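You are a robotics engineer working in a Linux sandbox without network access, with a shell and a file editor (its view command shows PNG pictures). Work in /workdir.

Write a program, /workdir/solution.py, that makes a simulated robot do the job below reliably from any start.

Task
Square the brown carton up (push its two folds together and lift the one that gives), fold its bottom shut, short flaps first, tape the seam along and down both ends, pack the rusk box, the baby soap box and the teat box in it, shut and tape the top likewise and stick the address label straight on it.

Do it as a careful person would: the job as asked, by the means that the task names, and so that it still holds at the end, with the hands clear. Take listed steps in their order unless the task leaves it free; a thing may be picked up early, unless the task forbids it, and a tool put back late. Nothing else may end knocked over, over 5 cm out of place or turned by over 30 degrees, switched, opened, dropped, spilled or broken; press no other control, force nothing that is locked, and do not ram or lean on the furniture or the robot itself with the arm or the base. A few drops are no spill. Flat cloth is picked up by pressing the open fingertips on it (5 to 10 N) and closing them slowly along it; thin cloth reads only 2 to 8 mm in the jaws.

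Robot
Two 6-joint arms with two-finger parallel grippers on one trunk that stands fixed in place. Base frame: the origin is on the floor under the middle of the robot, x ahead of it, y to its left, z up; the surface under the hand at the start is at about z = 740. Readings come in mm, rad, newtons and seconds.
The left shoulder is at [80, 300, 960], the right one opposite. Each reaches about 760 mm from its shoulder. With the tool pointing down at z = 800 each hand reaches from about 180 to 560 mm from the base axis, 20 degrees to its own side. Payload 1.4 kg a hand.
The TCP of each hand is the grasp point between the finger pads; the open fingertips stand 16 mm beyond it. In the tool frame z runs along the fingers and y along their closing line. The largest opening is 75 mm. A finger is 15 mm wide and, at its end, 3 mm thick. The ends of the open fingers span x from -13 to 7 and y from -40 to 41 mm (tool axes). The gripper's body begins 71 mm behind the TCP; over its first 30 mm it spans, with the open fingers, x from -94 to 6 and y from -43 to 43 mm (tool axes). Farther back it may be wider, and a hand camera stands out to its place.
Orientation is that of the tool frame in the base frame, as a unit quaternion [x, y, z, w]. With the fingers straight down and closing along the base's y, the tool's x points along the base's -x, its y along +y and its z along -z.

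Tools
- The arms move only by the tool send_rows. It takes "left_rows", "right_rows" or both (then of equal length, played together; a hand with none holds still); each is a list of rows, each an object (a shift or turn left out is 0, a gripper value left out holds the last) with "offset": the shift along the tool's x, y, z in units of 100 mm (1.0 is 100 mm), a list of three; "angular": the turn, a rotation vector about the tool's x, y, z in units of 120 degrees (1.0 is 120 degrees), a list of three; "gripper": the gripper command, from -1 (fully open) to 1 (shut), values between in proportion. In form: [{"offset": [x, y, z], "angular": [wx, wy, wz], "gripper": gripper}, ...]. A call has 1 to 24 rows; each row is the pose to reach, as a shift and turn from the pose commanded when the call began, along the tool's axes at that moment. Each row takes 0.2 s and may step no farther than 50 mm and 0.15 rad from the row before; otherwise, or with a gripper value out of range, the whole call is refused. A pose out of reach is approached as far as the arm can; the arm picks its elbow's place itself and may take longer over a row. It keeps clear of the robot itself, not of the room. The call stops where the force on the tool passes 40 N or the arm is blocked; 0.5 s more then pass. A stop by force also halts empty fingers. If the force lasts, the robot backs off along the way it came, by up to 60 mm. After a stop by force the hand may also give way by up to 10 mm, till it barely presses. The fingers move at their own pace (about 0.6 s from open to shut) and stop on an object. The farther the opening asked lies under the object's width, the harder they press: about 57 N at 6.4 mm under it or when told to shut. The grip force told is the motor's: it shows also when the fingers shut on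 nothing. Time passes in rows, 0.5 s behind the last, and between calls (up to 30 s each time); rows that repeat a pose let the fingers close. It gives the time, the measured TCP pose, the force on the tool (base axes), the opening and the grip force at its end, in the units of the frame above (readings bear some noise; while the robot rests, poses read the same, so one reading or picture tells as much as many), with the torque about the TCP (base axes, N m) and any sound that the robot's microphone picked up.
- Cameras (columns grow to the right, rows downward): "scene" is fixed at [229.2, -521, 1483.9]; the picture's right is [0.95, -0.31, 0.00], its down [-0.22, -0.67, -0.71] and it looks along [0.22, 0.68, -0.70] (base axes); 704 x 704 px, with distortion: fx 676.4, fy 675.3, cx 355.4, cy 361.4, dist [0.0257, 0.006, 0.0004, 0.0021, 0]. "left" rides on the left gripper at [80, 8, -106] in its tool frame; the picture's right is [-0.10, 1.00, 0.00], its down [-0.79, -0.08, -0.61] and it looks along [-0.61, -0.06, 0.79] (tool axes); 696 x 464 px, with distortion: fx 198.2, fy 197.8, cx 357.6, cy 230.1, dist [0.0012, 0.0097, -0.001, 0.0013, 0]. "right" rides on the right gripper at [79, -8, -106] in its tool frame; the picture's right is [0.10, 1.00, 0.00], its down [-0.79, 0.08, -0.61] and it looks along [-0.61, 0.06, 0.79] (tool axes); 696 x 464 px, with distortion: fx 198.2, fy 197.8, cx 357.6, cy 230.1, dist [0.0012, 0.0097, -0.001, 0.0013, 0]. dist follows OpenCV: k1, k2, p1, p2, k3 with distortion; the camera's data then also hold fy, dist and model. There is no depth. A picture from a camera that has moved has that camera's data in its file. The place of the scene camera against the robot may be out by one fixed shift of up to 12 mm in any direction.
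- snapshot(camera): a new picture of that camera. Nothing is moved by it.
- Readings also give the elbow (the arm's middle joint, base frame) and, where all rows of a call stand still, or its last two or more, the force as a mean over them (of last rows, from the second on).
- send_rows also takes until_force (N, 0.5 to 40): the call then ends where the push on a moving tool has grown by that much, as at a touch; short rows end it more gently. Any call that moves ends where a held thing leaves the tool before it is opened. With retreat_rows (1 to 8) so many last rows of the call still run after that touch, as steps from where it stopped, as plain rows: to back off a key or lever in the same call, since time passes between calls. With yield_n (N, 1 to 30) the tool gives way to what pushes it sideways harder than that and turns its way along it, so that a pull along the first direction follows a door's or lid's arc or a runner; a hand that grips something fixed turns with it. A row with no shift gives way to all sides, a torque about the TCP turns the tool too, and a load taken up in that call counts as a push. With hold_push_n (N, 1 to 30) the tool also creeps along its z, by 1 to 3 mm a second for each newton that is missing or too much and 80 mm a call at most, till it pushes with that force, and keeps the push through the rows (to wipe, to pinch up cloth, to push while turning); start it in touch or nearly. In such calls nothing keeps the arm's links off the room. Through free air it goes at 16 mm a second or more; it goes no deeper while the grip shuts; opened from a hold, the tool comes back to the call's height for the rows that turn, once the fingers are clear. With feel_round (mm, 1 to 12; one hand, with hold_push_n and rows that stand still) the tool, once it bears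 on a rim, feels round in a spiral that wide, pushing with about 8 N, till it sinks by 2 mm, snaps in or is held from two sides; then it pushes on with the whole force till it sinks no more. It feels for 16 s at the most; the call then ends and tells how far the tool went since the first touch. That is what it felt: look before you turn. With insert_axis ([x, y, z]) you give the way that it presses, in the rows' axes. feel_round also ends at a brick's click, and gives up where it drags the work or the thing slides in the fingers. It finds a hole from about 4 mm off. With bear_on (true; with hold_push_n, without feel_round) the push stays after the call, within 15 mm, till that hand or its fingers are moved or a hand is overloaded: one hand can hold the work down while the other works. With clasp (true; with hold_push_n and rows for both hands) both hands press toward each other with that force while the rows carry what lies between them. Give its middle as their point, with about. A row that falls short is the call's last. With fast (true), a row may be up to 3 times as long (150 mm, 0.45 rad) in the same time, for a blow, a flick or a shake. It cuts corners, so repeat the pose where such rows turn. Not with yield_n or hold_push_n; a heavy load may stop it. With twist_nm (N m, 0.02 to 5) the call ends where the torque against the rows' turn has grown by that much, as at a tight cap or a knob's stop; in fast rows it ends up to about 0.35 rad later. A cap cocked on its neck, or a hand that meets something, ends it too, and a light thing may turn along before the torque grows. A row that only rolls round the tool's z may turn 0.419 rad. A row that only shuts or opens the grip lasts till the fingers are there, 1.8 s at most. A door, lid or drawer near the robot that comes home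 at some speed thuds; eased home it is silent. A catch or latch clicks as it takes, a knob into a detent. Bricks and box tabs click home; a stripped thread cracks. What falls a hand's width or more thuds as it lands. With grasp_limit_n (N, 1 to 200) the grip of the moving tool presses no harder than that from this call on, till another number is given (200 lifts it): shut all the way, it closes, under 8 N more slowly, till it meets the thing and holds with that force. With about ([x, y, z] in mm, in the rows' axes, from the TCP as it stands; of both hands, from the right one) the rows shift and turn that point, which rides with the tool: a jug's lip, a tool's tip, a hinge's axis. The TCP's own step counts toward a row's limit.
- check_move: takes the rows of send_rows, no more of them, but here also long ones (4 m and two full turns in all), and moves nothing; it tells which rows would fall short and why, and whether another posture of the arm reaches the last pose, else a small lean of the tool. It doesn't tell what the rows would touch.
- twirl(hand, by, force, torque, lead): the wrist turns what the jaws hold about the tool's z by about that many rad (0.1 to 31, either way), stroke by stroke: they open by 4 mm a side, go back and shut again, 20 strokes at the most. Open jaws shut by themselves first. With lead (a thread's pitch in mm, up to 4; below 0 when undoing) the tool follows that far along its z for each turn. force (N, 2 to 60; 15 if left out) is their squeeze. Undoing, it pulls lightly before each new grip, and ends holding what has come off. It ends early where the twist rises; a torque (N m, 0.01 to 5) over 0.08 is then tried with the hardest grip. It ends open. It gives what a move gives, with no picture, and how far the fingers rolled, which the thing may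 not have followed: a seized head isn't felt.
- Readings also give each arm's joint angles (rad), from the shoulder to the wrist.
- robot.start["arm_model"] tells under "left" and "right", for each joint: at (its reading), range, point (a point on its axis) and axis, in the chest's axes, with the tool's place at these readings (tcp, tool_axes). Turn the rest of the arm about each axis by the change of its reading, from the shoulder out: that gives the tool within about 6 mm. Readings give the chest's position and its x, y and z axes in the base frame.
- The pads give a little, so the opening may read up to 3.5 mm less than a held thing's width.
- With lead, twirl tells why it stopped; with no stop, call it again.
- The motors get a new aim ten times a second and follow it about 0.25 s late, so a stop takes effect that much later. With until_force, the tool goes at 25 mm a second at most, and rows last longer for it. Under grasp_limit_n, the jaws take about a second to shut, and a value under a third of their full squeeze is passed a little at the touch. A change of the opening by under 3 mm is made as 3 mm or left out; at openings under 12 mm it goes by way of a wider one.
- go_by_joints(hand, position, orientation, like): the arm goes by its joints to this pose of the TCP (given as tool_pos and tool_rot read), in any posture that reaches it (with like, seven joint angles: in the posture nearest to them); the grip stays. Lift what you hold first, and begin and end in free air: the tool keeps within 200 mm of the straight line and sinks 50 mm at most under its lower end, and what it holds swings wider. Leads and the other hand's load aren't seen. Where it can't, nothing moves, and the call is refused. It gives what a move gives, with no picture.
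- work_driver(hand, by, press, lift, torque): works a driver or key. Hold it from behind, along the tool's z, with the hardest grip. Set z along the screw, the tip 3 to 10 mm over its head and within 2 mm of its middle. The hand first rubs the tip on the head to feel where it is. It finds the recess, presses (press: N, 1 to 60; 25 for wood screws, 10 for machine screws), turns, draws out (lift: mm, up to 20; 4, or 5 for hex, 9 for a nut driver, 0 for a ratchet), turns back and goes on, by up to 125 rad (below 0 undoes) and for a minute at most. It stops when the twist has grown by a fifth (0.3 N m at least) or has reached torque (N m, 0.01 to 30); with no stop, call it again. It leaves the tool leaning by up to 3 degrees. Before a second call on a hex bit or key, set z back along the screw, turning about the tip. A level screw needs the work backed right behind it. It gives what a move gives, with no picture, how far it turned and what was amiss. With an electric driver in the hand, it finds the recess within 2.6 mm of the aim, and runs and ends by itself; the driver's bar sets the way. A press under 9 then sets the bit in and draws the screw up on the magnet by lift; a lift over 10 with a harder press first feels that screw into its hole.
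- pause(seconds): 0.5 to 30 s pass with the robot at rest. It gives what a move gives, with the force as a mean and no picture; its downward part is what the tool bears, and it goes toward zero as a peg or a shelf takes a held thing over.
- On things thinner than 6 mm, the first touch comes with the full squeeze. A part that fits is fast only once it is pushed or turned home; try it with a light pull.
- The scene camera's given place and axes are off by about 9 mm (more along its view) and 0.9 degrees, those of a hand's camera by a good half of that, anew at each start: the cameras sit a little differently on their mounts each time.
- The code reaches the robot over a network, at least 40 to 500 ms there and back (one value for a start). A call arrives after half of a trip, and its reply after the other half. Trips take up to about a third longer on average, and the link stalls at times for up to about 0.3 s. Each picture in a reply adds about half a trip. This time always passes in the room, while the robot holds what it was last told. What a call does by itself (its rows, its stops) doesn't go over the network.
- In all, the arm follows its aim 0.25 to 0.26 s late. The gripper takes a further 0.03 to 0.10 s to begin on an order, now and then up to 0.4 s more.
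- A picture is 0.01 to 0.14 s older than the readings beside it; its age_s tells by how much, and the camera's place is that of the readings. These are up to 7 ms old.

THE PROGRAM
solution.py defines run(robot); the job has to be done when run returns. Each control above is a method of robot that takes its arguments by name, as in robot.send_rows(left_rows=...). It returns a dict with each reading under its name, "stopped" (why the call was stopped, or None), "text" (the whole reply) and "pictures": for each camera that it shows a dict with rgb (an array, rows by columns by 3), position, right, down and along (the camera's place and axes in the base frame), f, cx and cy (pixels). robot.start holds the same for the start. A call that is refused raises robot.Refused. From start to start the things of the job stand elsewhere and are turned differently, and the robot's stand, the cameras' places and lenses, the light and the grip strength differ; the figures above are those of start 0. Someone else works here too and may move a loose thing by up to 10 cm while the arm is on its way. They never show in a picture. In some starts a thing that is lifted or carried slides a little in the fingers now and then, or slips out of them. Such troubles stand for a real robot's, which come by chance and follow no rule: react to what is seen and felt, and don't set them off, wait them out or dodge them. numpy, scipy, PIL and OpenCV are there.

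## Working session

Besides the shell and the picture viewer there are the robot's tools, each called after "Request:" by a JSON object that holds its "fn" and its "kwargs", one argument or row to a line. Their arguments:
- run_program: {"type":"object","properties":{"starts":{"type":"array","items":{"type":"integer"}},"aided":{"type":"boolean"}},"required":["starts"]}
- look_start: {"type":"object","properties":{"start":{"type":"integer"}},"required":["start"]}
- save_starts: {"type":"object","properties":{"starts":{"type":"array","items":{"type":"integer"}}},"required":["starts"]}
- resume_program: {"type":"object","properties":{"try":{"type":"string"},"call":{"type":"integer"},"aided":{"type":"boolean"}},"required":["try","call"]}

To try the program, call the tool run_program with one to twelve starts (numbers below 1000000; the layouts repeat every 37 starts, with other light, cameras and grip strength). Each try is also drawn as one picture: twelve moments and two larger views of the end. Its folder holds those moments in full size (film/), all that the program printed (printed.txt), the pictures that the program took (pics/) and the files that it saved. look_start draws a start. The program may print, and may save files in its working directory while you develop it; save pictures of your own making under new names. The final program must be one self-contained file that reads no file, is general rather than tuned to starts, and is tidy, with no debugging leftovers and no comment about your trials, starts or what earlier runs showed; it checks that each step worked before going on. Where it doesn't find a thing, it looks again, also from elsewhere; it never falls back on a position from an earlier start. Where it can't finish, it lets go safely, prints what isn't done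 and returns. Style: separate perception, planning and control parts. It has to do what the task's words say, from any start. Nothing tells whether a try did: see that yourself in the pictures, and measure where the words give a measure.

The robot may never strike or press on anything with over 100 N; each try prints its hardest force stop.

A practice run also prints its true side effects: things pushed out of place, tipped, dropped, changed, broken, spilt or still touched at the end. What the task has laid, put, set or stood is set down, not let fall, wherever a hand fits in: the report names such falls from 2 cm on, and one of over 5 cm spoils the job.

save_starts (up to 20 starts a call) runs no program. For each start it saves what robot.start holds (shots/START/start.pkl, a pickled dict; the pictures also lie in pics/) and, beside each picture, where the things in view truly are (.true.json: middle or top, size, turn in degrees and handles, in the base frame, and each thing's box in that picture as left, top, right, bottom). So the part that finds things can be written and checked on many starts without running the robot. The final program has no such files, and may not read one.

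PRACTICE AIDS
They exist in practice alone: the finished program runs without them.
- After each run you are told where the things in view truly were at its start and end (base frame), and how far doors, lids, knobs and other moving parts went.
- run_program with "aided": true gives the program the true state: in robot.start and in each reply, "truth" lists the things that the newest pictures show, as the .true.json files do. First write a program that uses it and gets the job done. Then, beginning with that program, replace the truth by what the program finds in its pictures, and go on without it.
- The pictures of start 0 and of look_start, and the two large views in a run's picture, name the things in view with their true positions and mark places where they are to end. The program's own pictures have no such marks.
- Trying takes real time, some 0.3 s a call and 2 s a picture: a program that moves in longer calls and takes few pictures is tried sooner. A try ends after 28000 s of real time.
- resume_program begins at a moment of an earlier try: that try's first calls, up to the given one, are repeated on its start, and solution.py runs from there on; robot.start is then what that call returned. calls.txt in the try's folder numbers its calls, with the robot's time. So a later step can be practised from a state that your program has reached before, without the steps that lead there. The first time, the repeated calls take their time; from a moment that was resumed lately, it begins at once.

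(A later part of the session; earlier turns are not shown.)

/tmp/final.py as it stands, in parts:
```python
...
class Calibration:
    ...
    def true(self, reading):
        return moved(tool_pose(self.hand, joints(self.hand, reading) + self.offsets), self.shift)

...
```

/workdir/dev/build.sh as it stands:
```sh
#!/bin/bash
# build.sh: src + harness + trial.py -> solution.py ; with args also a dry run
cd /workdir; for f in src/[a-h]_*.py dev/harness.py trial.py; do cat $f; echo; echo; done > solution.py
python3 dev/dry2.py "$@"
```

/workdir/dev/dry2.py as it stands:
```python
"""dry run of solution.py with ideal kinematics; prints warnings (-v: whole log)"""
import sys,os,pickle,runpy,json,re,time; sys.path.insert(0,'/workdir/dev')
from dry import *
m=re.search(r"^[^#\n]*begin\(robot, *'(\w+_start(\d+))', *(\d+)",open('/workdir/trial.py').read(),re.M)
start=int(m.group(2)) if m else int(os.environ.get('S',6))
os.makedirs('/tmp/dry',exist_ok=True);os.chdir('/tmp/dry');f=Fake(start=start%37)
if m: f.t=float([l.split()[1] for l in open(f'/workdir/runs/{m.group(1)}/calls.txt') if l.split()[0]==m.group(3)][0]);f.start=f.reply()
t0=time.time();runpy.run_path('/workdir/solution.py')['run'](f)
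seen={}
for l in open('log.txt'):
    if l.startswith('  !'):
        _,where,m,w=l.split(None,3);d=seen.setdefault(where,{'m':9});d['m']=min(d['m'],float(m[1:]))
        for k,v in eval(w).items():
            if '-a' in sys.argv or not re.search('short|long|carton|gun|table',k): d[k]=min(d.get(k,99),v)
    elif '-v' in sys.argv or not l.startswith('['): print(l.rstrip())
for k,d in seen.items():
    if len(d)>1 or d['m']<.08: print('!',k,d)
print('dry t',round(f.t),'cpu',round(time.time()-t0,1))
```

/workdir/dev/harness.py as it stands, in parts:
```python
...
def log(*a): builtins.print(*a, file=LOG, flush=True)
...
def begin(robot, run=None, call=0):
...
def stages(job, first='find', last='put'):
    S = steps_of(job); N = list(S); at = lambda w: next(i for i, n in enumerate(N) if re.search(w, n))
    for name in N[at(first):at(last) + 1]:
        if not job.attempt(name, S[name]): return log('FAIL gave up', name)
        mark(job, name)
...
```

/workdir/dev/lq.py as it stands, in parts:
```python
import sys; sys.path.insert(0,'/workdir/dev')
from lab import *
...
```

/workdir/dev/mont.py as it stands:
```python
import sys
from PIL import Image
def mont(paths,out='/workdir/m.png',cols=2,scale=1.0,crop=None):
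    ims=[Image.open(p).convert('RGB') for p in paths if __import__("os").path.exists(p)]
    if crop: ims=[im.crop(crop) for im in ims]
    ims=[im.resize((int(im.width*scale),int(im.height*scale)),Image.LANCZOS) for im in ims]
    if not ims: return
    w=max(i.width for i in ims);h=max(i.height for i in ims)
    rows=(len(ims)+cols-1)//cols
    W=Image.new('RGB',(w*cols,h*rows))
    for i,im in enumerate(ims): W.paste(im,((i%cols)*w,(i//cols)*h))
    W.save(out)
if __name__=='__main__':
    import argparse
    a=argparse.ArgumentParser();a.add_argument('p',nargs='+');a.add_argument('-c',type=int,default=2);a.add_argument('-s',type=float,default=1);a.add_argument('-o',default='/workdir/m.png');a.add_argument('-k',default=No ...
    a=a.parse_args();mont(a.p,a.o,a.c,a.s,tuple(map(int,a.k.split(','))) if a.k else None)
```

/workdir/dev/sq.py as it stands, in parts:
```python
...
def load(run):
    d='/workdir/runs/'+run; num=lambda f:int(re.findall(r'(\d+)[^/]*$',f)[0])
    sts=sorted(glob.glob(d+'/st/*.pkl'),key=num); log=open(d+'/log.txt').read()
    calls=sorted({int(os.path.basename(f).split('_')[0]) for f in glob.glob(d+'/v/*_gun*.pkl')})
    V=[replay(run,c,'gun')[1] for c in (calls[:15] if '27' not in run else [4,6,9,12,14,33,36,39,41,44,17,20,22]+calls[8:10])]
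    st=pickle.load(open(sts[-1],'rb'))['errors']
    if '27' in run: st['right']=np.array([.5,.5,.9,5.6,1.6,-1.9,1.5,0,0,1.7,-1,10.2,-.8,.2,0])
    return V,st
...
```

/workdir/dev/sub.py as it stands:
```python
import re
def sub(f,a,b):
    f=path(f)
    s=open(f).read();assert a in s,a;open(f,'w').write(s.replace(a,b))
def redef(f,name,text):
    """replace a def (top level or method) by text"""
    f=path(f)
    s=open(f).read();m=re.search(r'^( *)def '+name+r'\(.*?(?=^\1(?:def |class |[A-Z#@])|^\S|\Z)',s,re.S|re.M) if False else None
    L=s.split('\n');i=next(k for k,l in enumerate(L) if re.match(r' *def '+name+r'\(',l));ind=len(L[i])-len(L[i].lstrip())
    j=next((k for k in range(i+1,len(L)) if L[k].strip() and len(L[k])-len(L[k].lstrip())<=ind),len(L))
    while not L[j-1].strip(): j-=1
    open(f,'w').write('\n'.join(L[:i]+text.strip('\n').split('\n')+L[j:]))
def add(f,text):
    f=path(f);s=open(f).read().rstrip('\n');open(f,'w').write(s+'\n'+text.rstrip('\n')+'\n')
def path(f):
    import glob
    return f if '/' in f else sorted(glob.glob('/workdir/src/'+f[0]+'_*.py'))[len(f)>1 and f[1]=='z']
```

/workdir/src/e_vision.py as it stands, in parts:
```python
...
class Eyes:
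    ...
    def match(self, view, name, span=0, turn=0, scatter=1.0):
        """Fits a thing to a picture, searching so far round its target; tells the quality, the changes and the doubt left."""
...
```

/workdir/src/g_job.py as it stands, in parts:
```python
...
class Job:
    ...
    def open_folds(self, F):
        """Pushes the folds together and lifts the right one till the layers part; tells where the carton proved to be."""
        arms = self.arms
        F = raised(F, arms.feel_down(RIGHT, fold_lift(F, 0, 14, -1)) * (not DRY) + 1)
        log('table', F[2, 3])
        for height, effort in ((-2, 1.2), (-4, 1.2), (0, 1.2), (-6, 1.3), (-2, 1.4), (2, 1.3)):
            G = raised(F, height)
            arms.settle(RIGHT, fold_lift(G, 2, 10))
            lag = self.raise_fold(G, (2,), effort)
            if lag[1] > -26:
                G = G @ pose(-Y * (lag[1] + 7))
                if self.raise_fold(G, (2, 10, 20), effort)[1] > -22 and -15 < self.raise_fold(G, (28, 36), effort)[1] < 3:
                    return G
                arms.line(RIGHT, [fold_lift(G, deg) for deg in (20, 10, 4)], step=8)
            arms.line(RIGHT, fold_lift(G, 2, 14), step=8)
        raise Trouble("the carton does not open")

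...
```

```bash
cd /workdir; cat src/d_control.py
```

```text
# ----------------------------------------------------------------- control

PARKED = {LEFT: pose((330, 330, 960), down(0)), RIGHT: pose((380, -380, 930), down(0))}
MOST_WIND_UP = np.array([7, 7, 5, 2.8, 2.8, 1.0]) / JOINT_STIFFNESS


def in_steps(ways, step, turn):
    """Cuts the hands' ways, each a list of poses from where it is, into equally many steps of at most this length and turn."""
    paths = {hand: [] for hand in ways}
    for i in range(1, max(map(len, ways.values()))):
        legs = {hand: (way[min(i, len(way)) - 1], way[min(i, len(way) - 1)]) for hand, way in ways.items()}
        count = 1 + int(max(max(np.divide(gap(*leg), (step, turn))) for leg in legs.values()))
        for hand, leg in legs.items():
            paths[hand] += [between(*leg, (k + 1) / count) for k in range(count)]
    return paths


class Arms:
    """Moves both arms by poses in the base frame and keeps their readings."""

    def __init__(self, robot, room):
        self.robot, self.room = robot, room
        self.calibration = {hand: Calibration(hand) for hand in HANDS}
        self.reading, self.read, self.angles, self.opening, self.heard = {}, {}, {}, {}, []
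        self.adrift = set()
        self.absorb(robot.start)
        self.command, self.aim = dict(self.reading), dict(self.read)
        self.bias = {hand: np.zeros(6) for hand in HANDS}
        self.held = {}

    def absorb(self, reply):
        for hand in HANDS:
            if hand + "_tool_pos" in reply:
                self.reading[hand] = pose(reply[hand + "_tool_pos"], Rotation.from_quat(reply[hand + "_tool_rot"]).as_matrix())
                self.read[hand] = self.calibration[hand].true(self.reading[hand])
                self.angles[hand], self.opening[hand] = reply[hand + "_joint angles"], reply[hand + "_width"]
        self.heard += [line for line in reply.get("text", "").split("\n") if line.startswith("heard")]
        return reply

    def call(self, control, **arguments):
        try:
            return self.absorb(getattr(self.robot, control)(**arguments))
        except self.robot.Refused as refusal:
            raise Trouble(refusal) from None

    def recalibrate(self, hand, calibration):
        self.calibration[hand] = calibration
        self.read[hand], self.aim[hand] = calibration.true(self.reading[hand]), calibration.true(self.command[hand])

    def rows(self, hand, path, opening):
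        rows = []
        for T in path:
            step = inv(self.command[hand]) @ T
            rows.append({"offset": (step[:3, 3] / 100).tolist(), "angular": (rotvec(step[:3, :3]) / np.radians(120)).tolist()})
            if opening is not None and hand not in self.held:
                rows[-1]["gripper"] = float(np.clip(1 - opening / 37.5, -1, 1))
        return rows

    def play(self, paths, jaws=None, **options):
        """Sends each hand through its poses, one row each, going on after a row that falls only slightly short."""
        ways = {hand: [self.command[hand], *map(self.calibration[hand].command, path)] for hand, path in paths.items()}
        commands = in_steps(ways, 49, 0.148)
        while any(commands.values()):
            rows = {hand + "_rows": self.rows(hand, path[:24], (jaws or {}).get(hand)) for hand, path in commands.items()}
            reply = self.call("send_rows", **rows, **options)
            short = re.search(r"\w+ hand out of reach.*?row (\d+).*?short by ([\d.]+) mm and ([\d.]+) rad", reply["text"])
            if reply["stopped"] or short:
                self.adrift |= set(HANDS)
            if reply["stopped"] or short and (float(short[2]) > 3 or float(short[3]) > 0.06):
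                self.command, self.aim = dict(self.reading), dict(self.read)
                raise Trouble(reply["stopped"] or short[0])
            done = int(short[1]) if short else 24
            for hand, path in commands.items():
                self.command[hand], commands[hand] = path[:done][-1], path[done:]
                self.aim[hand] = self.calibration[hand].true(self.command[hand]) if commands[hand] else paths[hand][-1]

    def regain(self, hand):
        """After a stop the commanded pose is known only roughly; an absolute move in free air makes it exact again."""
        if hand in self.adrift:
            T = self.command[hand]
            with suppress(Trouble):
                self.call("go_by_joints", hand=hand, position=T[:3, 3].tolist(), like=list(self.angles[hand]),
                          orientation=Rotation.from_matrix(T[:3, :3]).as_quat().tolist())
                self.adrift.remove(hand)
            log('regain', hand, hand in self.adrift, change_from(T, self.reading[hand]).round(1))

    def lines(self, goals, step=25, turn=0.12, jaws=None, **options):
        """Straight moves of one hand or both through their lists of poses."""
        ways = {hand: [self.aim[hand]] + (way if isinstance(way, list) else [way]) for hand, way in goals.items()}
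        self.play(in_steps(ways, step, turn), jaws, **options)

    def line(self, hand, way, jaws=None, **options):
        self.lines({hand: way}, jaws={hand: jaws}, **options)

    def grip(self, hand, opening, **options):
        self.play({hand: [self.aim[hand]]}, {hand: opening}, **options)

    def take_up(self, hand, name, grip):
        """Notes that a thing now goes with a hand; grip is the hand's pose in the thing's frame."""
        width = min(self.opening[hand], SIZES[name][1])
        self.held[hand] = SimpleNamespace(name=name, grip=grip, origin=self.room.things.pop(name)[0], width=width)

    def load(self, hand):
        return load_balls(self.held[hand].name, self.held[hand].grip) if hand in self.held else ()

    def clearance(self, hand, opening=0):
        other = OTHER[hand]
        balls = {h: np.array([*hand_balls(max(self.opening[h], opening * (h == hand))), *self.load(h)]) for h in HANDS}
        return Clearance(hand, balls[hand], self.room.blocks(), arm_balls(other, joints(other, self.read[other]), balls[other]))

    def travel(self, hand, T, jaws=None, step=40, turn=0.14):
        """Takes a hand to a pose through free air, round whatever is in the way."""
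        if leeway(hand, T) < 0:
            raise Trouble(f"out of the {hand} arm's reach")
        self.regain(hand)
        if near(self.aim[hand], T, 1, 0.01):
            return
        way = plan_path(self.clearance(hand, jaws or 0), joints(hand, self.aim[hand]), joints(hand, T))
        path = []
        for a, b in zip(way, way[1:]):
            probe = tool_pose(hand, np.linspace(a, b, 11))
            count = 1 + int(10 * max(max(np.divide(gap(A, B), (step, turn))) for A, B in zip(probe, probe[1:])))
            path += [*tool_pose(hand, np.linspace(a, b, count + 1)), tool_pose(hand, b)][1:]
        self.bias[hand] = np.zeros(6)
        self.play({hand: path[:-1]}, {hand: jaws})
        self.regain(hand)

    def park(self, hand):
        self.travel(hand, PARKED[hand], jaws=0)

    def withdraw(self, hand):
        """Takes a hand out of touch, along its fingers or upward, whichever leaves it more room."""
        def room(end):
            return sum(min(margin(hand, [between(T, end, f)], self.room.blocks(), self.load(hand)), 20) for f in (0.3, 0.6, 1))

        T = self.read[hand]
        best = max((T, backed(T, 45), raised(T, 45), raised(backed(T, 30), 30)), key=room)
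        self.line(hand, [T, T, best], jaws=max(self.opening[hand] + 12, 20), step=8)

    def leaning(self, hand, T, loads=()):
        """The aim that puts the soft arm at T while it exerts the loads."""
        q = joints(hand, T)
        if leeway(hand, T) < -0.1:
            raise Trouble(f"out of the {hand} arm's reach")
        return tool_pose(hand, q + np.clip(wind_up(hand, q, loads) + self.bias[hand], -MOST_WIND_UP, MOST_WIND_UP))

    def servo(self, hand, T, loads=(), along=None, within=4.0, tries=2, step=6, turn=0.06):
        """Moves to T under the expected loads and makes up for what the joints give way; tells the miss."""
        for _ in range(tries):
            self.lines({hand: self.leaning(hand, T, loads), **(along or {})}, step, turn)
            error = joints(hand, T) - joints(hand, self.read[hand])
            self.bias[hand] = np.clip(self.bias[hand] + 0.7 * error, -MOST_WIND_UP, MOST_WIND_UP)
            miss = np.linalg.norm(tip_of(T) - tip_of(self.read[hand]))
            if miss < within:
                break
        return miss

    def settle(self, hand, T):
        """Moves to T in free air and makes up for the height that the joints' friction leaves it off."""
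        self.line(hand, T, step=5)
        for _ in range(3):
            miss = T[2, 3] - self.read[hand][2, 3]
            if abs(miss) > 0.7:
                self.line(hand, raised(self.aim[hand], miss))

    def feel_down(self, hand, T, step=5):
        """Presses lightly on what is thought to lie under the tool at T; tells how much higher it is."""
        for depth in range(step, 16, step):
            self.line(hand, raised(T, -depth), step=5)
            found = tip_of(self.read[hand])[2] - tip_of(T)[2]
            if found + depth > 3.5:
                break
        return found

    def lift(self, hand, height):
        self.line(hand, eased(hand, raised(self.aim[hand], height)), step=15)

    def lower(self, hand, T):
        """Goes down to T, but no farther than till what the hand holds bears on something."""
        start = self.aim[hand]
        depth = start[2, 3] - T[2, 3]
        for height in [h for h in (40, 32, 24, 16, 8) if h < depth - 4] + [0]:
            self.line(hand, between(T, start, height / depth), step=10)
            if self.read[hand][2, 3] > self.aim[hand][2, 3] + 5:
                break
        log('lowered', height, round(self.read[hand][2, 3] - self.aim[hand][2, 3], 1))

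    def picture(self, camera):
        return self.call("snapshot", camera=camera)["pictures"][camera]
```

```bash
cd /workdir; python3 dev/mont.py runs/100_start34/trouble73.png runs/100_start34/trouble202.png -c 1 -s 0.8; tail -20 runs/100_start34/printed.txt | cut -c1-200; cat runs/100_start34/who.txt | head; python3 - <<'E'
import json
for t in json.load(open('shots/34/pics/000_scene.true.json')) if False else []: pass
import glob
print(glob.glob('shots/34/**',recursive=True))
E
```

```text
Trying to square the carton up: the carton does not open
Trying to square the carton up: the carton does not open
Trying to square the carton up: the carton does not open
Trying to square the carton up: the carton does not open
1 3 send_rows survey:2250 attempt:1727 
2 4 send_rows survey:2250 attempt:1727 
3 8 send_rows survey:2250 attempt:1727 
4 8 snapshot survey:2250 attempt:1727 
5 10 send_rows survey:2250 attempt:1727 
6 10 snapshot survey:2250 attempt:1727 
7 12 send_rows survey:2250 attempt:1727 
8 16 send_rows survey:2250 attempt:1727 
9 16 snapshot survey:2250 attempt:1727 
10 22 send_rows survey:2250 attempt:1727 
['shots/34/', 'shots/34/start.pkl', 'shots/34/pics', 'shots/34/pics/000_scene.png', 'shots/34/pics/000_left.json', 'shots/34/pics/000_left.png', 'shots/34/pics/000_scene.json', 'shots/34/pics/000_scene.true.json', 'shots/34/pics/000_right.true.json', 'shots/34/pics/000_right.png', 'shots/34/pics/000_left.true.json', 'shots/34/pics/000_right.json']
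```

View /workdir/m.png

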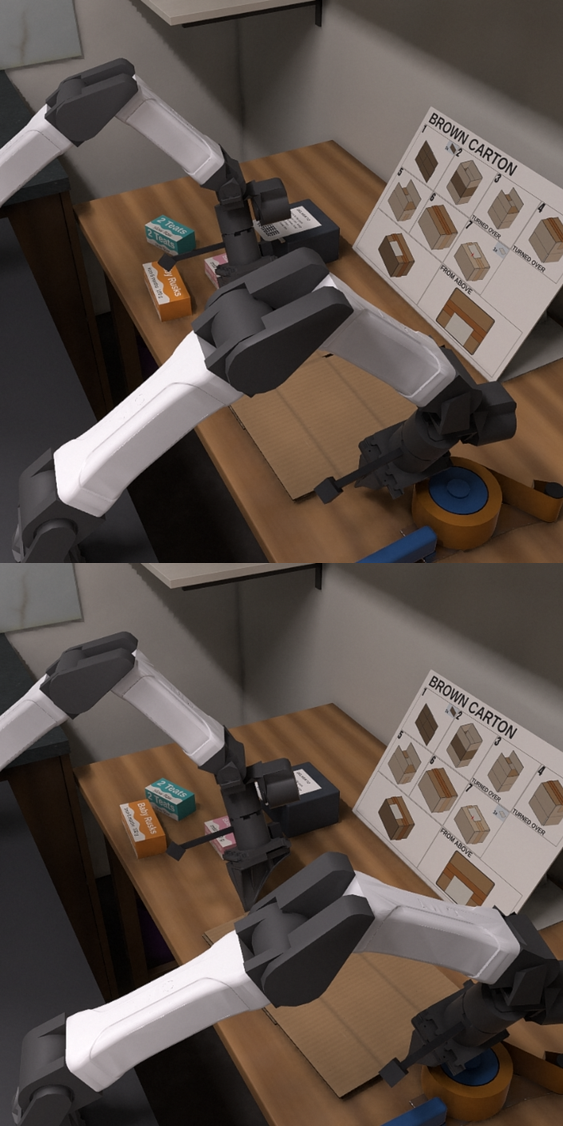

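```bash
cd /workdir; python3 - <<'E'
import glob,re
for f in sorted(glob.glob('runs/0[89]*/log.txt')+glob.glob('runs/100*/log.txt')):
    L=open(f).read().split('\n')
    t=[i for i,l in enumerate(L) if l.startswith('table')]
    if len(t)<2: continue
    tries=[]
    for l in L[t[1]+1:]:
        m=re.match(r'\[\d+\] 2 L.*Re\[(-?\d+),(-?\d+),(-?\d+)\]',l)
        if m: tries.append((int(m[2]),int(m[3])))
        if l.startswith('==') or l.startswith('TROUB'): break
    print(f.split('/')[1], round(float(L[t[0]].split()[1]),1), round(float(L[t[1]].split()[1]),1), L[t[0]+1].split()[-2], tries)
E
sed -n 151p dev/harness.py | cut -c200-; sed -n 1,28p src/f_poses.py; grep -n "HALF_WIDTH.*=" src/*.py | head -3
```

```text
082_start0 739.1 739.5 [0,4,3] [(35, 20), (15, 8)]
082_start3 739.3 850.5 [-1,4,3] [(86, -3), (87, -2), (87, -3), (86, 0), (84, -2), (86, -5)]
082_start6 738.6 857.4 [5,4,3] [(166, 3), (166, 3), (167, 2), (169, 4), (165, 0), (167, 0)]
085_start10 740.3 738.3 tNone [(45, 22), (16, 8)]
085_start11 739.6 737.6 tNone [(44, 21), (13, 5)]
085_start16 739.7 739.9 [2,4,2] [(39, 19), (15, 7)]
085_start20 740.5 737.4 [4,4,1] [(16, 9)]
085_start3 738.7 738.6 tNone [(43, 22), (15, 7)]
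085_start30 737.3 737.5 [0,3,5] [(43, 21), (13, 7)]
085_start4 739.0 738.5 [2,4,3] [(43, 20), (14, 6)]
085_start6 737.6 740.0 [1,4,4] [(42, 22), (41, 23), (42, 22), (14, 7)]
086_start10 739.3 741.0 tNone [(44, 22), (16, 7)]
086_start11 739.2 739.9 [1,3,3] [(43, 20), (14, 6)]
086_start25 739.6 737.1 [2,5,2] [(38, 19), (15, 8)]
086_start3 737.3 740.8 tNone [(43, 22), (14, 6)]
088_start15 735.2 735.5 [3,1,7] [(43, 23), (14, 7)]
088_start20 738.6 738.3 [3,6,3] [(43, 20), (15, 7)]
088_start3 739.3 740.0 tNone [(43, 22), (14, 6)]
088_start5 739.3 737.9 [3,4,3] [(41, 20), (15, 8)]
090_start15 735.6 735.5 [4,1,6] [(44, 23), (14, 6)]
090_start18 738.8 736.6 [1,4,3] [(44, 23), (13, 7)]
090_start33 742.7 739.6 [0,22,-1] [(44, 22), (43, 22), (45, 21), (46, 22), (47, 23), (45, 23)]
092_start0 737.2 738.3 tNone [(35, 20), (14, 8)]
092_start1 736.1 737.3 [-2,2,6] [(13, 6)]
092_start10 739.1 741.0 tNone [(46, 20), (15, 7)]
092_start11 739.5 740.0 [1,2,3] [(43, 20), (13, 6)]
092_start15 736.0 736.0 [2,1,6] [(45, 23), (13, 6)]
092_start2 737.1 737.2 [2,4,5] [(38, 19), (14, 7)]
092_start33 735.8 740.1 [1,2,6] [(45, 22), (15, 7)]
093_start1 741.7 738.1 [-3,28,0] [(41, 21), (41, 22), (42, 22), (41, 22), (44, 22), (44, 22)]
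093_start33 735.6 739.9 [0,1,6] [(44, 22), (15, 7)]
094_start1 736.2 738.0 [-3,2,6] [(40, 21), (12, 7)]
094_start15 735.4 735.8 [3,1,7] [(39, 21), (14, 8)]
094_start18 737.0 736.4 [0,2,5] [(39, 21), (13, 7)]
094_start44 736.7 741.2 [1,4,5] [(41, 19), (15, 7)]
094_start45 738.8 737.0 [2,4,3] [(14, 6)]
094_start46 739.6 740.6 [-1,5,2] [(44, 21), (14, 7)]
094_start49 739.7 738.3 [4,4,2] [(45, 20), (14, 7)]
094_start50 737.4 739.5 [4,2,5] [(44, 21), (15, 7)]
095_start1 735.9 738.4 [-1,1,6] [(40, 21), (13, 6)]
095_start14 739.0 738.3 [3,3,3] [(43, 22), (14, 7)]
095_start15 735.9 736.2 [2,0,6] [(41, 21), (14, 6)]
095_start17 736.8 737.6 [1,3,5] [(43, 21), (15, 8)]
095_start18 737.1 735.7 [1,2,5] [(41, 22), (14, 7)]
095_start19 738.5 739.7 [3,5,3] [(42, 19), (14, 6)]
095_start21 740.6 740.0 [3,2,1] [(44, 21), (14, 8)]
095_start22 736.7 740.8 [4,2,5] [(43, 20), (16, 7)]
096_start1 736.7 737.7 [-3,1,5] [(13, 6)]
096_start14 739.9 738.4 tNone [(42, 22), (13, 7)]
096_start17 737.0 737.4 [1,3,5] [(41, 21), (14, 7)]
096_start23 736.6 740.1 [2,6,5] [(42, 19), (15, 7)]
096_start26 737.0 740.9 tNone [(44, 20), (17, 6)]
096_start28 738.8 740.5 [6,4,3] [(43, 20), (13, 6)]
096_start33 736.3 739.6 [-2,1,6] [(41, 21), (14, 7)]
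100_start1 736.0 738.0 [-2,2,6] [(13, 6)]
100_start14 740.2 740.0 tNone [(42, 22), (13, 7)]
100_start17 737.5 737.2 [3,4,4] [(42, 21), (15, 8)]
100_start24 737.7 737.9 [4,5,4] [(44, 21), (16, 8)]
100_start27 739.9 732.4 [4,2,2] [(15, 7)]
100_start29 740.1 741.2 [5,4,2] [(43, 21), (42, 22), (42, 21), (14, 7)]
100_start31 739.5 740.6 [3,3,2] [(43, 20), (14, 6)]
100_start32 736.9 741.0 [2,4,5] [(44, 21), (16, 7)]
100_start34 740.1 740.8 [4,3,2] [(40, 21), (40, 20), (40, 19), (41, 20), (41, 20), (41, 21)]
100_start35 738.5 734.5 [5,3,3] [(38, 20), (13, 7)]
100_start36 737.1 740.1 [3,5,5] [(43, 21), (16, 8)]
g)))}F{ints(a.push(RIGHT)[1:])}', f'w{w:.0f} t{c.get("tilt")}', ints(app(inv(F), c['centre'])) if c else '', c.get('yaw'))
# ------------------------------------------- planning: where the hands go

TOP = HALF_HEIGHT + CARD / 2
END = HALF_LENGTH + CARD
TIPPED = 22


def carton_pose(place, yaw, on_flaps):
    """The carton's frame when its near short wall faces yaw; it stands on open flaps or a shut end."""
    return pose((*place, TABLE + (HALF_HEIGHT + FLAP if on_flaps else TOP)), rot(Z, yaw - 180))


def footing(carton):
    """The frame on the table under the lying carton's front wall."""
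    return carton.pose @ inv(lying_pose(np.eye(4), 90 - carton.skew))


def pad_touches(hand, T, point):
    """Ways for a hand's pads to bear from above on a point of a thing at T; all in the thing's frame."""
    return [inv(T) @ put(app(T, point), aimed(tilt, yaw - 90 * SIDE[hand], roll))
            for tilt in (25, 15, 34) for yaw in (0, -20, 20, -40, 40, -70, 70) for roll in (-90, 90)]


# Where the fingertips bear to slide the flat carton, and the packed one.
FLAT_POINTS = dict(zip(HANDS, app(inv(lying_pose(np.eye(4), 2)), [(-20, 70, 9), (105, -60, 13)])))
LID_POINTS = {LEFT: (-85, 50, TOP), RIGHT: (85, -50, TOP)}


src/c_room.py:4:HALF_LENGTH, HALF_WIDTH, HALF_HEIGHT, CARD, FLAP = 110.0, 75.0, 50.5, 3.5, 76.0
```

```bash
cd /workdir; python3 - <<'E'
import sys; sys.path.insert(0,'/workdir/dev')
from sub import *
sub('g',"((-2, 1.2), (-4, 1.2), (0, 1.2), (-6, 1.3), (-2, 1.4), (2, 1.3))","((-8, 1.2), (-4, 1.2), (-10, 1.2), (-6, 1.3), (-12, 1.4), (-2, 1.3))")
E
cat > trial.py <<'E'
def trial(robot): stages(begin(robot), 'find', 'square')
E
dev/build.sh 2>&1 | tail -3
```

```text
table 741.0
== square the carton up: call 65 t 146
dry t 146 cpu 3.9
```

Request:
{"fn": "run_program", "kwargs": {
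  "starts": [34,27,1,29,71],
  "aided": true
}}

```text
start 34: the program ran to its end; ended at 165 s after 67 calls; force stops 0; side effects: none; picture: runs/101_start34/film.png
truly, at the start (base frame, mm): brown carton middle [486.0, 5.0, 742.0], turned -90.0 degrees; rusk box middle [376.0, 226.0, 760.0], turned -96.0 degrees; brown carton inside top [441.0, 5.0, 818.0], turned -90.0 degrees; baby soap box middle [491.0, 220.0, 756.0], turned -90.0 degrees; teat box middle [441.0, 380.0, 760.0], turned -68.0 degrees; address label middle [620.0, 240.0, 815.0], turned -90.0 degrees; brown carton front bottom flap middle [397.0, 5.0, 742.0], turned to 0.0 degrees (shut 90.0, open 0.0); brown carton left bottom flap middle [401.0, 40.0, 748.0], turned to 0.0 degrees (shut 90.0, open 0.0); brown carton back bottom flap middle [397.0, -145.0, 751.0], turned to 0.0 degrees (shut 90.0, open 0.0); brown carton right bottom flap middle [401.0, -180.0, 744.0], turned to -0.0 degrees (shut 90.0, open 0.0); brown carton left wall middle [486.0, 40.0, 748.0], turned to 2.0 degrees (shut 90.0, open 0.0); brown carton back wall middle [486.0, -145.0, 751.0], turned to 178.0 degrees (shut 90.0, open 0.0); brown carton right wall middle [486.0, -180.0, 744.0], turned to 2.0 degrees (shut 90.0, open 0.0); label feeder middle [646.0, 240.0, 777.0], turned -90.0 degrees; brown carton left top flap middle [571.0, 40.0, 748.0], turned to 0.0 degrees (shut 90.0, open 0.0); brown carton front top flap middle [575.0, 5.0, 742.0], turned to 0.0 degrees (shut 90.0, open 0.0)
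truly, at the end (base frame, mm): brown carton middle [491.0, 3.0, 742.0], turned -91.0 degrees; rusk box middle [376.0, 226.0, 760.0], turned -96.0 degrees; brown carton inside top [446.0, 4.0, 818.0], turned -91.0 degrees; baby soap box middle [491.0, 220.0, 756.0], turned -90.0 degrees; teat box middle [441.0, 380.0, 760.0], turned -68.0 degrees; address label middle [620.0, 240.0, 815.0], turned -90.0 degrees; brown carton back bottom flap middle [401.0, -22.0, 893.0], turned to 0.0 degrees (shut 90.0, open 0.0); blue tape gun middle [506.0, -393.0, 769.0], turned 2.0 degrees; brown carton back wall middle [490.0, -23.0, 893.0], turned to 100.1 degrees (shut 90.0, open 0.0); brown carton left bottom flap middle [407.0, 103.0, 818.0], turned to 0.0 degrees (shut 90.0, open 0.0); brown carton left wall middle [492.0, 102.0, 818.0], turned to 79.9 degrees (shut 90.0, open 0.0); brown carton back top flap middle [579.0, -24.0, 893.0], turned to 0.0 degrees (shut 90.0, open 0.0); brown carton right bottom flap middle [404.0, -121.0, 817.0], turned to -0.0 degrees (shut 90.0, open 0.0); brown carton left top flap middle [577.0, 101.0, 818.0], turned to 0.0 degrees (shut 90.0, open 0.0); brown carton right wall middle [489.0, -122.0, 817.0], turned to 79.9 degrees (shut 90.0, open 0.0); brown carton front bottom flap middle [402.0, 4.0, 742.0], turned to 0.1 degrees (shut 90.0, open 0.0)
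truly, parts that move: brown carton front bottom flap turns from 90 (shut) to 0 (open) degrees: 0 at the start, 0 to 0.1 on the way, 0.1 at the end; brown carton left bottom flap turns from 90 (shut) to 0 (open) degrees: 0 at the start, 0 to 0 on the way, 0 at the end; brown carton back bottom flap turns from 90 (shut) to 0 (open) degrees: 0 at the start, 0 to 0 on the way, 0 at the end; brown carton right bottom flap turns from 90 (shut) to 0 (open) degrees: -0 at the start, -0 to -0 on the way, -0 at the end; brown carton left wall turns from 90 (shut) to 0 (open) degrees: 2 at the start, 2 to 135 on the way, 79.9 at the end; brown carton back wall turns from 90 (shut) to 0 (open) degrees: 178 at the start, 45 to 178 on the way, 100.1 at the end; brown carton right wall turns from 90 (shut) to 0 (open) degrees: 2 at the start, 2 to 135 on the way, 79.9 at the end; brown carton left top flap turns from 90 (shut) to 0 (open) degrees: 0 at the start, 0 to 0 on the way, 0 at the end

start 27: the program ran to its end; ended at 197 s after 78 calls; force stops 0; side effects: none; picture: runs/101_start27/film.png
truly, at the start (base frame, mm): brown carton middle [486.0, -45.0, 742.0], turned -90.0 degrees; rusk box middle [382.0, 170.0, 760.0], turned -90.0 degrees; brown carton inside top [441.0, -45.0, 818.0], turned -90.0 degrees; baby soap box middle [491.0, 179.0, 756.0], turned -90.0 degrees; teat box middle [446.0, 339.0, 760.0], turned -96.0 degrees; address label middle [620.0, 190.0, 815.0], turned -90.0 degrees; brown carton front bottom flap middle [397.0, -45.0, 742.0], turned to 0.0 degrees (shut 90.0, open 0.0); brown carton left bottom flap middle [401.0, -10.0, 748.0], turned to 0.0 degrees (shut 90.0, open 0.0); brown carton back bottom flap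 middle [397.0, -195.0, 751.0], turned to 0.0 degrees (shut 90.0, open 0.0); brown carton right bottom flap middle [401.0, -230.0, 744.0], turned to -0.0 degrees (shut 90.0, open 0.0); brown carton left wall middle [486.0, -10.0, 748.0], turned to 2.0 degrees (shut 90.0, open 0.0); brown carton back wall middle [486.0, -195.0, 751.0], turned to 178.0 degrees (shut 90.0, open 0.0); brown carton right wall middle [486.0, -230.0, 744.0], turned to 2.0 degrees (shut 90.0, open 0.0); label feeder middle [646.0, 190.0, 777.0], turned -90.0 degrees; brown carton left top flap middle [571.0, -10.0, 748.0], turned to 0.0 degrees (shut 90.0, open 0.0); brown carton front top flap middle [575.0, -45.0, 742.0], turned to 0.0 degrees (shut 90.0, open 0.0)
truly, at the end (base frame, mm): brown carton middle [486.0, -67.0, 742.0], turned -89.0 degrees; rusk box middle [382.0, 170.0, 760.0], turned -90.0 degrees; baby soap box middle [491.0, 179.0, 756.0], turned -90.0 degrees; teat box middle [446.0, 339.0, 760.0], turned -96.0 degrees; address label middle [620.0, 190.0, 815.0], turned -90.0 degrees; brown carton back bottom flap middle [398.0, -87.0, 894.0], turned to 0.1 degrees (shut 90.0, open 0.0); brown carton right bottom flap middle [404.0, -190.0, 818.0], turned to 0.0 degrees (shut 90.0, open 0.0); brown carton left bottom flap middle [399.0, 34.0, 818.0], turned to 0.0 degrees (shut 90.0, open 0.0); brown carton back wall middle [486.0, -86.0, 894.0], turned to 97.2 degrees (shut 90.0, open 0.0); blue tape gun middle [503.0, -459.0, 769.0], turned -3.0 degrees; brown carton right wall middle [488.0, -188.0, 818.0], turned to 82.8 degrees (shut 90.0, open 0.0); brown carton left wall middle [484.0, 36.0, 818.0], turned to 82.8 degrees (shut 90.0, open 0.0); brown carton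 back top flap middle [575.0, -84.0, 894.0], turned to 0.1 degrees (shut 90.0, open 0.0); brown carton right top flap middle [573.0, -186.0, 818.0], turned to 0.0 degrees (shut 90.0, open 0.0); brown carton left top flap middle [569.0, 37.0, 818.0], turned to 0.0 degrees (shut 90.0, open 0.0); brown carton front bottom flap middle [397.0, -69.0, 742.0], turned to 0.1 degrees (shut 90.0, open 0.0)
truly, parts that move: brown carton front bottom flap turns from 90 (shut) to 0 (open) degrees: 0 at the start, 0 to 0.1 on the way, 0.1 at the end; brown carton left bottom flap turns from 90 (shut) to 0 (open) degrees: 0 at the start, 0 to 0 on the way, 0 at the end; brown carton back bottom flap turns from 90 (shut) to 0 (open) degrees: 0 at the start, 0 to 0.1 on the way, 0.1 at the end; brown carton right bottom flap turns from 90 (shut) to 0 (open) degrees: -0 at the start, -0 to -0 on the way, 0 at the end; brown carton left wall turns from 90 (shut) to 0 (open) degrees: 2 at the start, 2 to 135 on the way, 82.8 at the end; brown carton back wall turns from 90 (shut) to 0 (open) degrees: 178 at the start, 45 to 178 on the way, 97.2 at the end; brown carton right wall turns from 90 (shut) to 0 (open) degrees: 2 at the start, 2 to 135 on the way, 82.8 at the end; brown carton left top flap turns from 90 (shut) to 0 (open) degrees: 0 at the start, 0 to 0 on the way, 0 at the end

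start 1: the program ran to its end; ended at 306 s after 125 calls; force stops 0; side effects: none; picture: runs/101_start1/film.png
truly, at the start (base frame, mm): brown carton middle [312.0, -163.0, 742.0], turned -135.0 degrees; rusk box middle [385.0, 76.0, 760.0], turned -127.0 degrees; brown carton inside top [280.0, -132.0, 818.0], turned -135.0 degrees; baby soap box middle [467.0, -15.0, 756.0], turned -135.0 degrees; teat box middle [554.0, 120.0, 760.0], turned -138.0 degrees; address label middle [573.0, -92.0, 815.0], turned -135.0 degrees; brown carton front top flap middle [375.0, -226.0, 742.0], turned to 0.0 degrees (shut 90.0, open 0.0); brown carton left top flap middle [397.0, -199.0, 748.0], turned to 0.0 degrees (shut 90.0, open 0.0); brown carton left wall middle [337.0, -139.0, 748.0], turned to 2.0 degrees (shut 90.0, open 0.0); brown carton back top flap middle [269.0, -332.0, 751.0], turned to 0.0 degrees (shut 90.0, open 0.0); brown carton back wall middle [206.0, -269.0, 751.0], turned to 178.0 degrees (shut 90.0, open 0.0); brown carton left bottom flap middle [277.0, -79.0, 748.0], turned to 0.0 degrees (shut 90.0, open 0.0); brown carton front bottom flap middle [249.0, -101.0, 742.0], turned to 0.0 degrees (shut 90.0, open 0.0); brown carton back bottom flap middle [143.0, -207.0, 751.0], turned to 0.0 degrees (shut 90.0, open 0.0); carton leaflet middle [518.0, -472.0, 873.0], turned -134.0 degrees; label feeder middle [591.0, -110.0, 777.0], turned -135.0 degrees
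truly, at the end (base frame, mm): brown carton middle [367.0, -59.0, 742.0], turned -89.0 degrees; rusk box middle [604.0, 243.0, 760.0], turned -128.0 degrees; baby soap box middle [496.0, 244.0, 756.0], turned -140.0 degrees; teat box middle [554.0, 120.0, 760.0], turned -138.0 degrees; address label middle [573.0, -92.0, 815.0], turned -135.0 degrees; brown carton back bottom flap middle [279.0, -79.0, 894.0], turned to 0.0 degrees (shut 90.0, open 0.0); brown carton back wall middle [368.0, -76.0, 894.0], turned to 96.7 degrees (shut 90.0, open 0.0); carton leaflet middle [518.0, -472.0, 873.0], turned -134.0 degrees; brown carton back top flap middle [456.0, -74.0, 894.0], turned to 0.2 degrees (shut 90.0, open 0.0); brown carton left bottom flap middle [279.0, 42.0, 818.0], turned to 0.0 degrees (shut 90.0, open 0.0); brown carton left wall middle [364.0, 44.0, 818.0], turned to 83.3 degrees (shut 90.0, open 0.0); brown carton right wall middle [370.0, -179.0, 818.0], turned to 83.3 degrees (shut 90.0, open 0.0); brown carton right bottom flap middle [285.0, -182.0, 818.0], turned to 0.0 degrees (shut 90.0, open 0.0); brown carton right top flap middle [455.0, -177.0, 818.0], turned to 0.1 degrees (shut 90.0, open 0.0); brown carton left top flap middle [449.0, 46.0, 818.0], turned to 0.0 degrees (shut 90.0, open 0.0); brown carton front bottom flap middle [278.0, -61.0, 742.0], turned to 0.1 degrees (shut 90.0, open 0.0)
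truly, parts that move: brown carton front top flap turns from 90 (shut) to 0 (open) degrees: 0 at the start, 0 to 0.1 on the way, 0.1 at the end; brown carton left top flap turns from 90 (shut) to 0 (open) degrees: 0 at the start, 0 to 0 on the way, 0 at the end; brown carton left wall turns from 90 (shut) to 0 (open) degrees: 2 at the start, 2 to 135 on the way, 83.3 at the end; brown carton back top flap turns from 90 (shut) to 0 (open) degrees: 0 at the start, 0 to 0.6 on the way, 0.2 at the end; brown carton back wall turns from 90 (shut) to 0 (open) degrees: 178 at the start, 45 to 178 on the way, 96.7 at the end; brown carton left bottom flap turns from 90 (shut) to 0 (open) degrees: 0 at the start, 0 to 0 on the way, 0 at the end; brown carton front bottom flap turns from 90 (shut) to 0 (open) degrees: 0 at the start, 0 to 0.1 on the way, 0.1 at the end; brown carton back bottom flap turns from 90 (shut) to 0 (open) degrees: 0 at the start, 0 to 0 on the way, 0 at the end

start 29: the program ran to its end; ended at 168 s after 66 calls; force stops 0; side effects: none; picture: runs/101_start29/film.png
truly, at the start (base frame, mm): brown carton middle [436.0, -45.0, 742.0], turned -90.0 degrees; rusk box middle [338.0, 173.0, 760.0], turned -96.0 degrees; brown carton inside top [391.0, -45.0, 818.0], turned -90.0 degrees; baby soap box middle [441.0, 170.0, 756.0], turned -90.0 degrees; teat box middle [430.0, 308.0, 760.0], turned -126.0 degrees; address label middle [570.0, 190.0, 815.0], turned -90.0 degrees; brown carton front bottom flap middle [347.0, -45.0, 742.0], turned to 0.0 degrees (shut 90.0, open 0.0); brown carton left bottom flap middle [351.0, -10.0, 748.0], turned to 0.0 degrees (shut 90.0, open 0.0); brown carton back bottom flap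 middle [347.0, -195.0, 751.0], turned to 0.0 degrees (shut 90.0, open 0.0); brown carton left wall middle [436.0, -10.0, 748.0], turned to 2.0 degrees (shut 90.0, open 0.0); brown carton right bottom flap middle [351.0, -230.0, 744.0], turned to -0.0 degrees (shut 90.0, open 0.0); brown carton back wall middle [436.0, -195.0, 751.0], turned to 178.0 degrees (shut 90.0, open 0.0); brown carton right wall middle [436.0, -230.0, 744.0], turned to 2.0 degrees (shut 90.0, open 0.0); brown carton left top flap middle [521.0, -10.0, 748.0], turned to 0.0 degrees (shut 90.0, open 0.0); brown carton front top flap middle [525.0, -45.0, 742.0], turned to 0.0 degrees (shut 90.0, open 0.0); brown carton back top flap middle [525.0, -195.0, 751.0], turned to 0.0 degrees (shut 90.0, open 0.0)
truly, at the end (base frame, mm): brown carton middle [442.0, -54.0, 742.0], turned -91.0 degrees; rusk box middle [338.0, 173.0, 760.0], turned -96.0 degrees; baby soap box middle [441.0, 170.0, 756.0], turned -90.0 degrees; teat box middle [430.0, 308.0, 760.0], turned -126.0 degrees; brown carton back bottom flap middle [353.0, -77.0, 893.0], turned to 0.0 degrees (shut 90.0, open 0.0); blue tape gun middle [478.0, -447.0, 769.0], turned 8.0 degrees; brown carton right bottom flap middle [355.0, -177.0, 817.0], turned to -0.0 degrees (shut 90.0, open 0.0); brown carton back wall middle [441.0, -79.0, 893.0], turned to 99.5 degrees (shut 90.0, open 0.0); brown carton right wall middle [440.0, -178.0, 817.0], turned to 80.5 degrees (shut 90.0, open 0.0); brown carton left bottom flap middle [358.0, 47.0, 818.0], turned to 0.0 degrees (shut 90.0, open 0.0); brown carton right top flap middle [525.0, -180.0, 817.0], turned to -0.0 degrees (shut 90.0, open 0.0); brown carton left wall middle [443.0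, 45.0, 818.0], turned to 80.5 degrees (shut 90.0, open 0.0); brown carton back top flap middle [530.0, -80.0, 893.0], turned to 0.0 degrees (shut 90.0, open 0.0); brown carton front bottom flap middle [353.0, -53.0, 742.0], turned to 0.0 degrees (shut 90.0, open 0.0); brown carton left top flap middle [528.0, 44.0, 818.0], turned to 0.0 degrees (shut 90.0, open 0.0)
truly, parts that move: brown carton front bottom flap turns from 90 (shut) to 0 (open) degrees: 0 at the start, 0 to 0 on the way, 0 at the end; brown carton left bottom flap turns from 90 (shut) to 0 (open) degrees: 0 at the start, 0 to 0 on the way, 0 at the end; brown carton back bottom flap turns from 90 (shut) to 0 (open) degrees: 0 at the start, 0 to 0 on the way, 0 at the end; brown carton left wall turns from 90 (shut) to 0 (open) degrees: 2 at the start, 2 to 135 on the way, 80.5 at the end; brown carton right bottom flap turns from 90 (shut) to 0 (open) degrees: -0 at the start, -0 to -0 on the way, -0 at the end; brown carton back wall turns from 90 (shut) to 0 (open) degrees: 178 at the start, 45 to 178 on the way, 99.5 at the end; brown carton right wall turns from 90 (shut) to 0 (open) degrees: 2 at the start, 2 to 135 on the way, 80.5 at the end; brown carton left top flap turns from 90 (shut) to 0 (open) degrees: 0 at the start, 0 to 0 on the way, 0 at the end

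start 71: the program ran to its end; ended at 187 s after 67 calls; force stops 0; side effects: none; picture: runs/101_start71/film.png
truly, at the start (base frame, mm): brown carton middle [486.0, 5.0, 742.0], turned -90.0 degrees; rusk box middle [376.0, 226.0, 760.0], turned -96.0 degrees; brown carton inside top [441.0, 5.0, 818.0], turned -90.0 degrees; baby soap box middle [491.0, 220.0, 756.0], turned -90.0 degrees; teat box middle [441.0, 380.0, 760.0], turned -68.0 degrees; address label middle [620.0, 240.0, 815.0], turned -90.0 degrees; brown carton front bottom flap middle [397.0, 5.0, 742.0], turned to 0.0 degrees (shut 90.0, open 0.0); brown carton back bottom flap middle [397.0, -145.0, 751.0], turned to 0.0 degrees (shut 90.0, open 0.0); brown carton left bottom flap middle [401.0, 40.0, 748.0], turned to 0.0 degrees (shut 90.0, open 0.0); brown carton right bottom flap middle [401.0, -180.0, 744.0], turned to -0.0 degrees (shut 90.0, open 0.0); brown carton back wall middle [486.0, -145.0, 751.0], turned to 178.0 degrees (shut 90.0, open 0.0); brown carton left wall middle [486.0, 40.0, 748.0], turned to 2.0 degrees (shut 90.0, open 0.0); brown carton right wall middle [486.0, -180.0, 744.0], turned to 2.0 degrees (shut 90.0, open 0.0); label feeder middle [646.0, 240.0, 777.0], turned -90.0 degrees; brown carton left top flap middle [571.0, 40.0, 748.0], turned to 0.0 degrees (shut 90.0, open 0.0); brown carton front top flap middle [575.0, 5.0, 742.0], turned to 0.0 degrees (shut 90.0, open 0.0)
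truly, at the end (base frame, mm): brown carton middle [491.0, 5.0, 742.0], turned -91.0 degrees; rusk box middle [376.0, 226.0, 760.0], turned -96.0 degrees; brown carton inside top [446.0, 6.0, 818.0], turned -91.0 degrees; baby soap box middle [491.0, 220.0, 756.0], turned -90.0 degrees; teat box middle [441.0, 380.0, 760.0], turned -68.0 degrees; address label middle [620.0, 240.0, 815.0], turned -90.0 degrees; brown carton back bottom flap middle [402.0, -17.0, 894.0], turned to 0.0 degrees (shut 90.0, open 0.0); blue tape gun middle [506.0, -393.0, 769.0], turned 2.0 degrees; brown carton back wall middle [491.0, -19.0, 894.0], turned to 99.2 degrees (shut 90.0, open 0.0); brown carton left bottom flap middle [407.0, 106.0, 818.0], turned to 0.0 degrees (shut 90.0, open 0.0); brown carton left wall middle [492.0, 105.0, 818.0], turned to 80.8 degrees (shut 90.0, open 0.0); brown carton back top flap middle [579.0, -20.0, 894.0], turned to 0.0 degrees (shut 90.0, open 0.0); brown carton right bottom flap middle [404.0, -117.0, 817.0], turned to -0.0 degrees (shut 90.0, open 0.0); brown carton right wall middle [489.0, -119.0, 817.0], turned to 80.8 degrees (shut 90.0, open 0.0); brown carton left top flap middle [577.0, 104.0, 818.0], turned to 0.0 degrees (shut 90.0, open 0.0); brown carton front bottom flap middle [402.0, 6.0, 742.0], turned to 0.0 degrees (shut 90.0, open 0.0)
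truly, parts that move: brown carton front bottom flap turns from 90 (shut) to 0 (open) degrees: 0 at the start, 0 to 0 on the way, 0 at the end; brown carton back bottom flap turns from 90 (shut) to 0 (open) degrees: 0 at the start, 0 to 0 on the way, 0 at the end; brown carton left bottom flap turns from 90 (shut) to 0 (open) degrees: 0 at the start, 0 to 0 on the way, 0 at the end; brown carton right bottom flap turns from 90 (shut) to 0 (open) degrees: -0 at the start, -0 to -0 on the way, -0 at the end; brown carton back wall turns from 90 (shut) to 0 (open) degrees: 178 at the start, 45 to 178 on the way, 99.2 at the end; brown carton left wall turns from 90 (shut) to 0 (open) degrees: 2 at the start, 2 to 135 on the way, 80.8 at the end; brown carton right wall turns from 90 (shut) to 0 (open) degrees: 2 at the start, 2 to 135 on the way, 80.8 at the end; brown carton left top flap turns from 90 (shut) to 0 (open) degrees: 0 at the start, 0 to 0 on the way, 0 at the end
```

```bash
cd /workdir; for s in 34 27 1 29 71; do echo $s; grep -E '^table|^\[[0-9]+\] (2|20|36) ' runs/101_start$s/log.txt | cut -c1-110; done
```

```text
34
table 739.9380047002078
table 740.9006427814505
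[136] 2 L[-1,3,6]F[-7,-10] Re[-3,14,7]F[12,-1] w2 t0 [5,9,9] -89.0
[138] 20 L[-1,-5,6]F[-7,-10] Re[-3,6,3]F[13,0] w18 t0 [5,2,9] -89.0
[140] 36 L[-1,-5,6]F[-7,-10] Re[-2,3,1]F[11,-1] w33 t0 [5,1,9] -89.0
27
table 740.2565455067681
table 733.0071819280266
[152] 2 L[-1,2,14]F[-7,-9] Re[-4,14,6]F[12,0] w2 t0 [5,7,17] -89.0
[154] 20 L[-1,-5,14]F[-7,-9] Re[-3,1,0]F[15,1] w2 t6 [5,1,29] -89.0
[156] 36 L[-1,-5,14]F[-7,-9] Re[-1,-13,-5]F[16,0] w2 t11 [5,2,38] -89.0
[167] 2 L[-1,2,10]F[-7,-9] Re[-5,14,6]F[12,0] w2 t0 [5,7,13] -89.0
[169] 20 L[-1,-5,10]F[-7,-9] Re[-4,5,3]F[14,0] w18 t0 [5,1,13] -89.0
[171] 36 L[-1,-5,10]F[-7,-9] Re[-3,3,2]F[11,-1] w34 t0 [5,1,13] -89.0
1
table 736.6303048687321
table 738.4561871729544
[258] 2 L[-2,3,6]F[-8,-10] Re[-5,13,5]F[11,3] w2 t0 [2,6,12] -89.0
[260] 20 L[-2,-3,6]F[-8,-10] Re[0,1,1]F[15,0] w2 t6 [3,1,24] -89.0
[262] 36 L[-2,-3,6]F[-8,-10] Re[3,-12,-5]F[16,0] w2 t11 [4,3,33] -88.0
[272] 2 L[-2,3,2]F[-8,-11] Re[-5,13,8]F[14,-3] w2 t0 [4,7,8] -89.0
[274] 20 L[-2,-3,2]F[-8,-11] Re[-5,5,1]F[12,3] w18 t0 [4,0,8] -89.0
[276] 36 L[-1,-3,2]F[-8,-11] Re[-4,4,2]F[11,-1] w34 t0 [5,0,8] -89.0
29
table 740.143612906258
table 740.8578655182465
[137] 2 L[-1,2,6]F[-7,-9] Re[-5,14,8]F[13,-2] w2 t0 [6,8,9] -90.0
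[139] 20 L[-1,-4,6]F[-7,-9] Re[-2,5,1]F[13,2] w17 t0 [7,1,9] -90.0
[141] 36 L[-1,-4,6]F[-7,-9] Re[-3,2,1]F[12,-1] w33 t0 [7,1,9] -90.0
71
table 736.6840676860921
table 741.4289903797591
[154] 2 L[0,2,3]F[-7,-10] Re[-3,14,7]F[12,-1] w2 t0 [7,8,9] -89.0
[157] 20 L[0,-5,3]F[-7,-10] Re[-3,5,2]F[13,1] w18 t0 [7,1,9] -89.0
[159] 36 L[0,-5,3]F[-7,-10] Re[-2,5,2]F[10,-1] w35 t0 [7,1,9] -89.0
```

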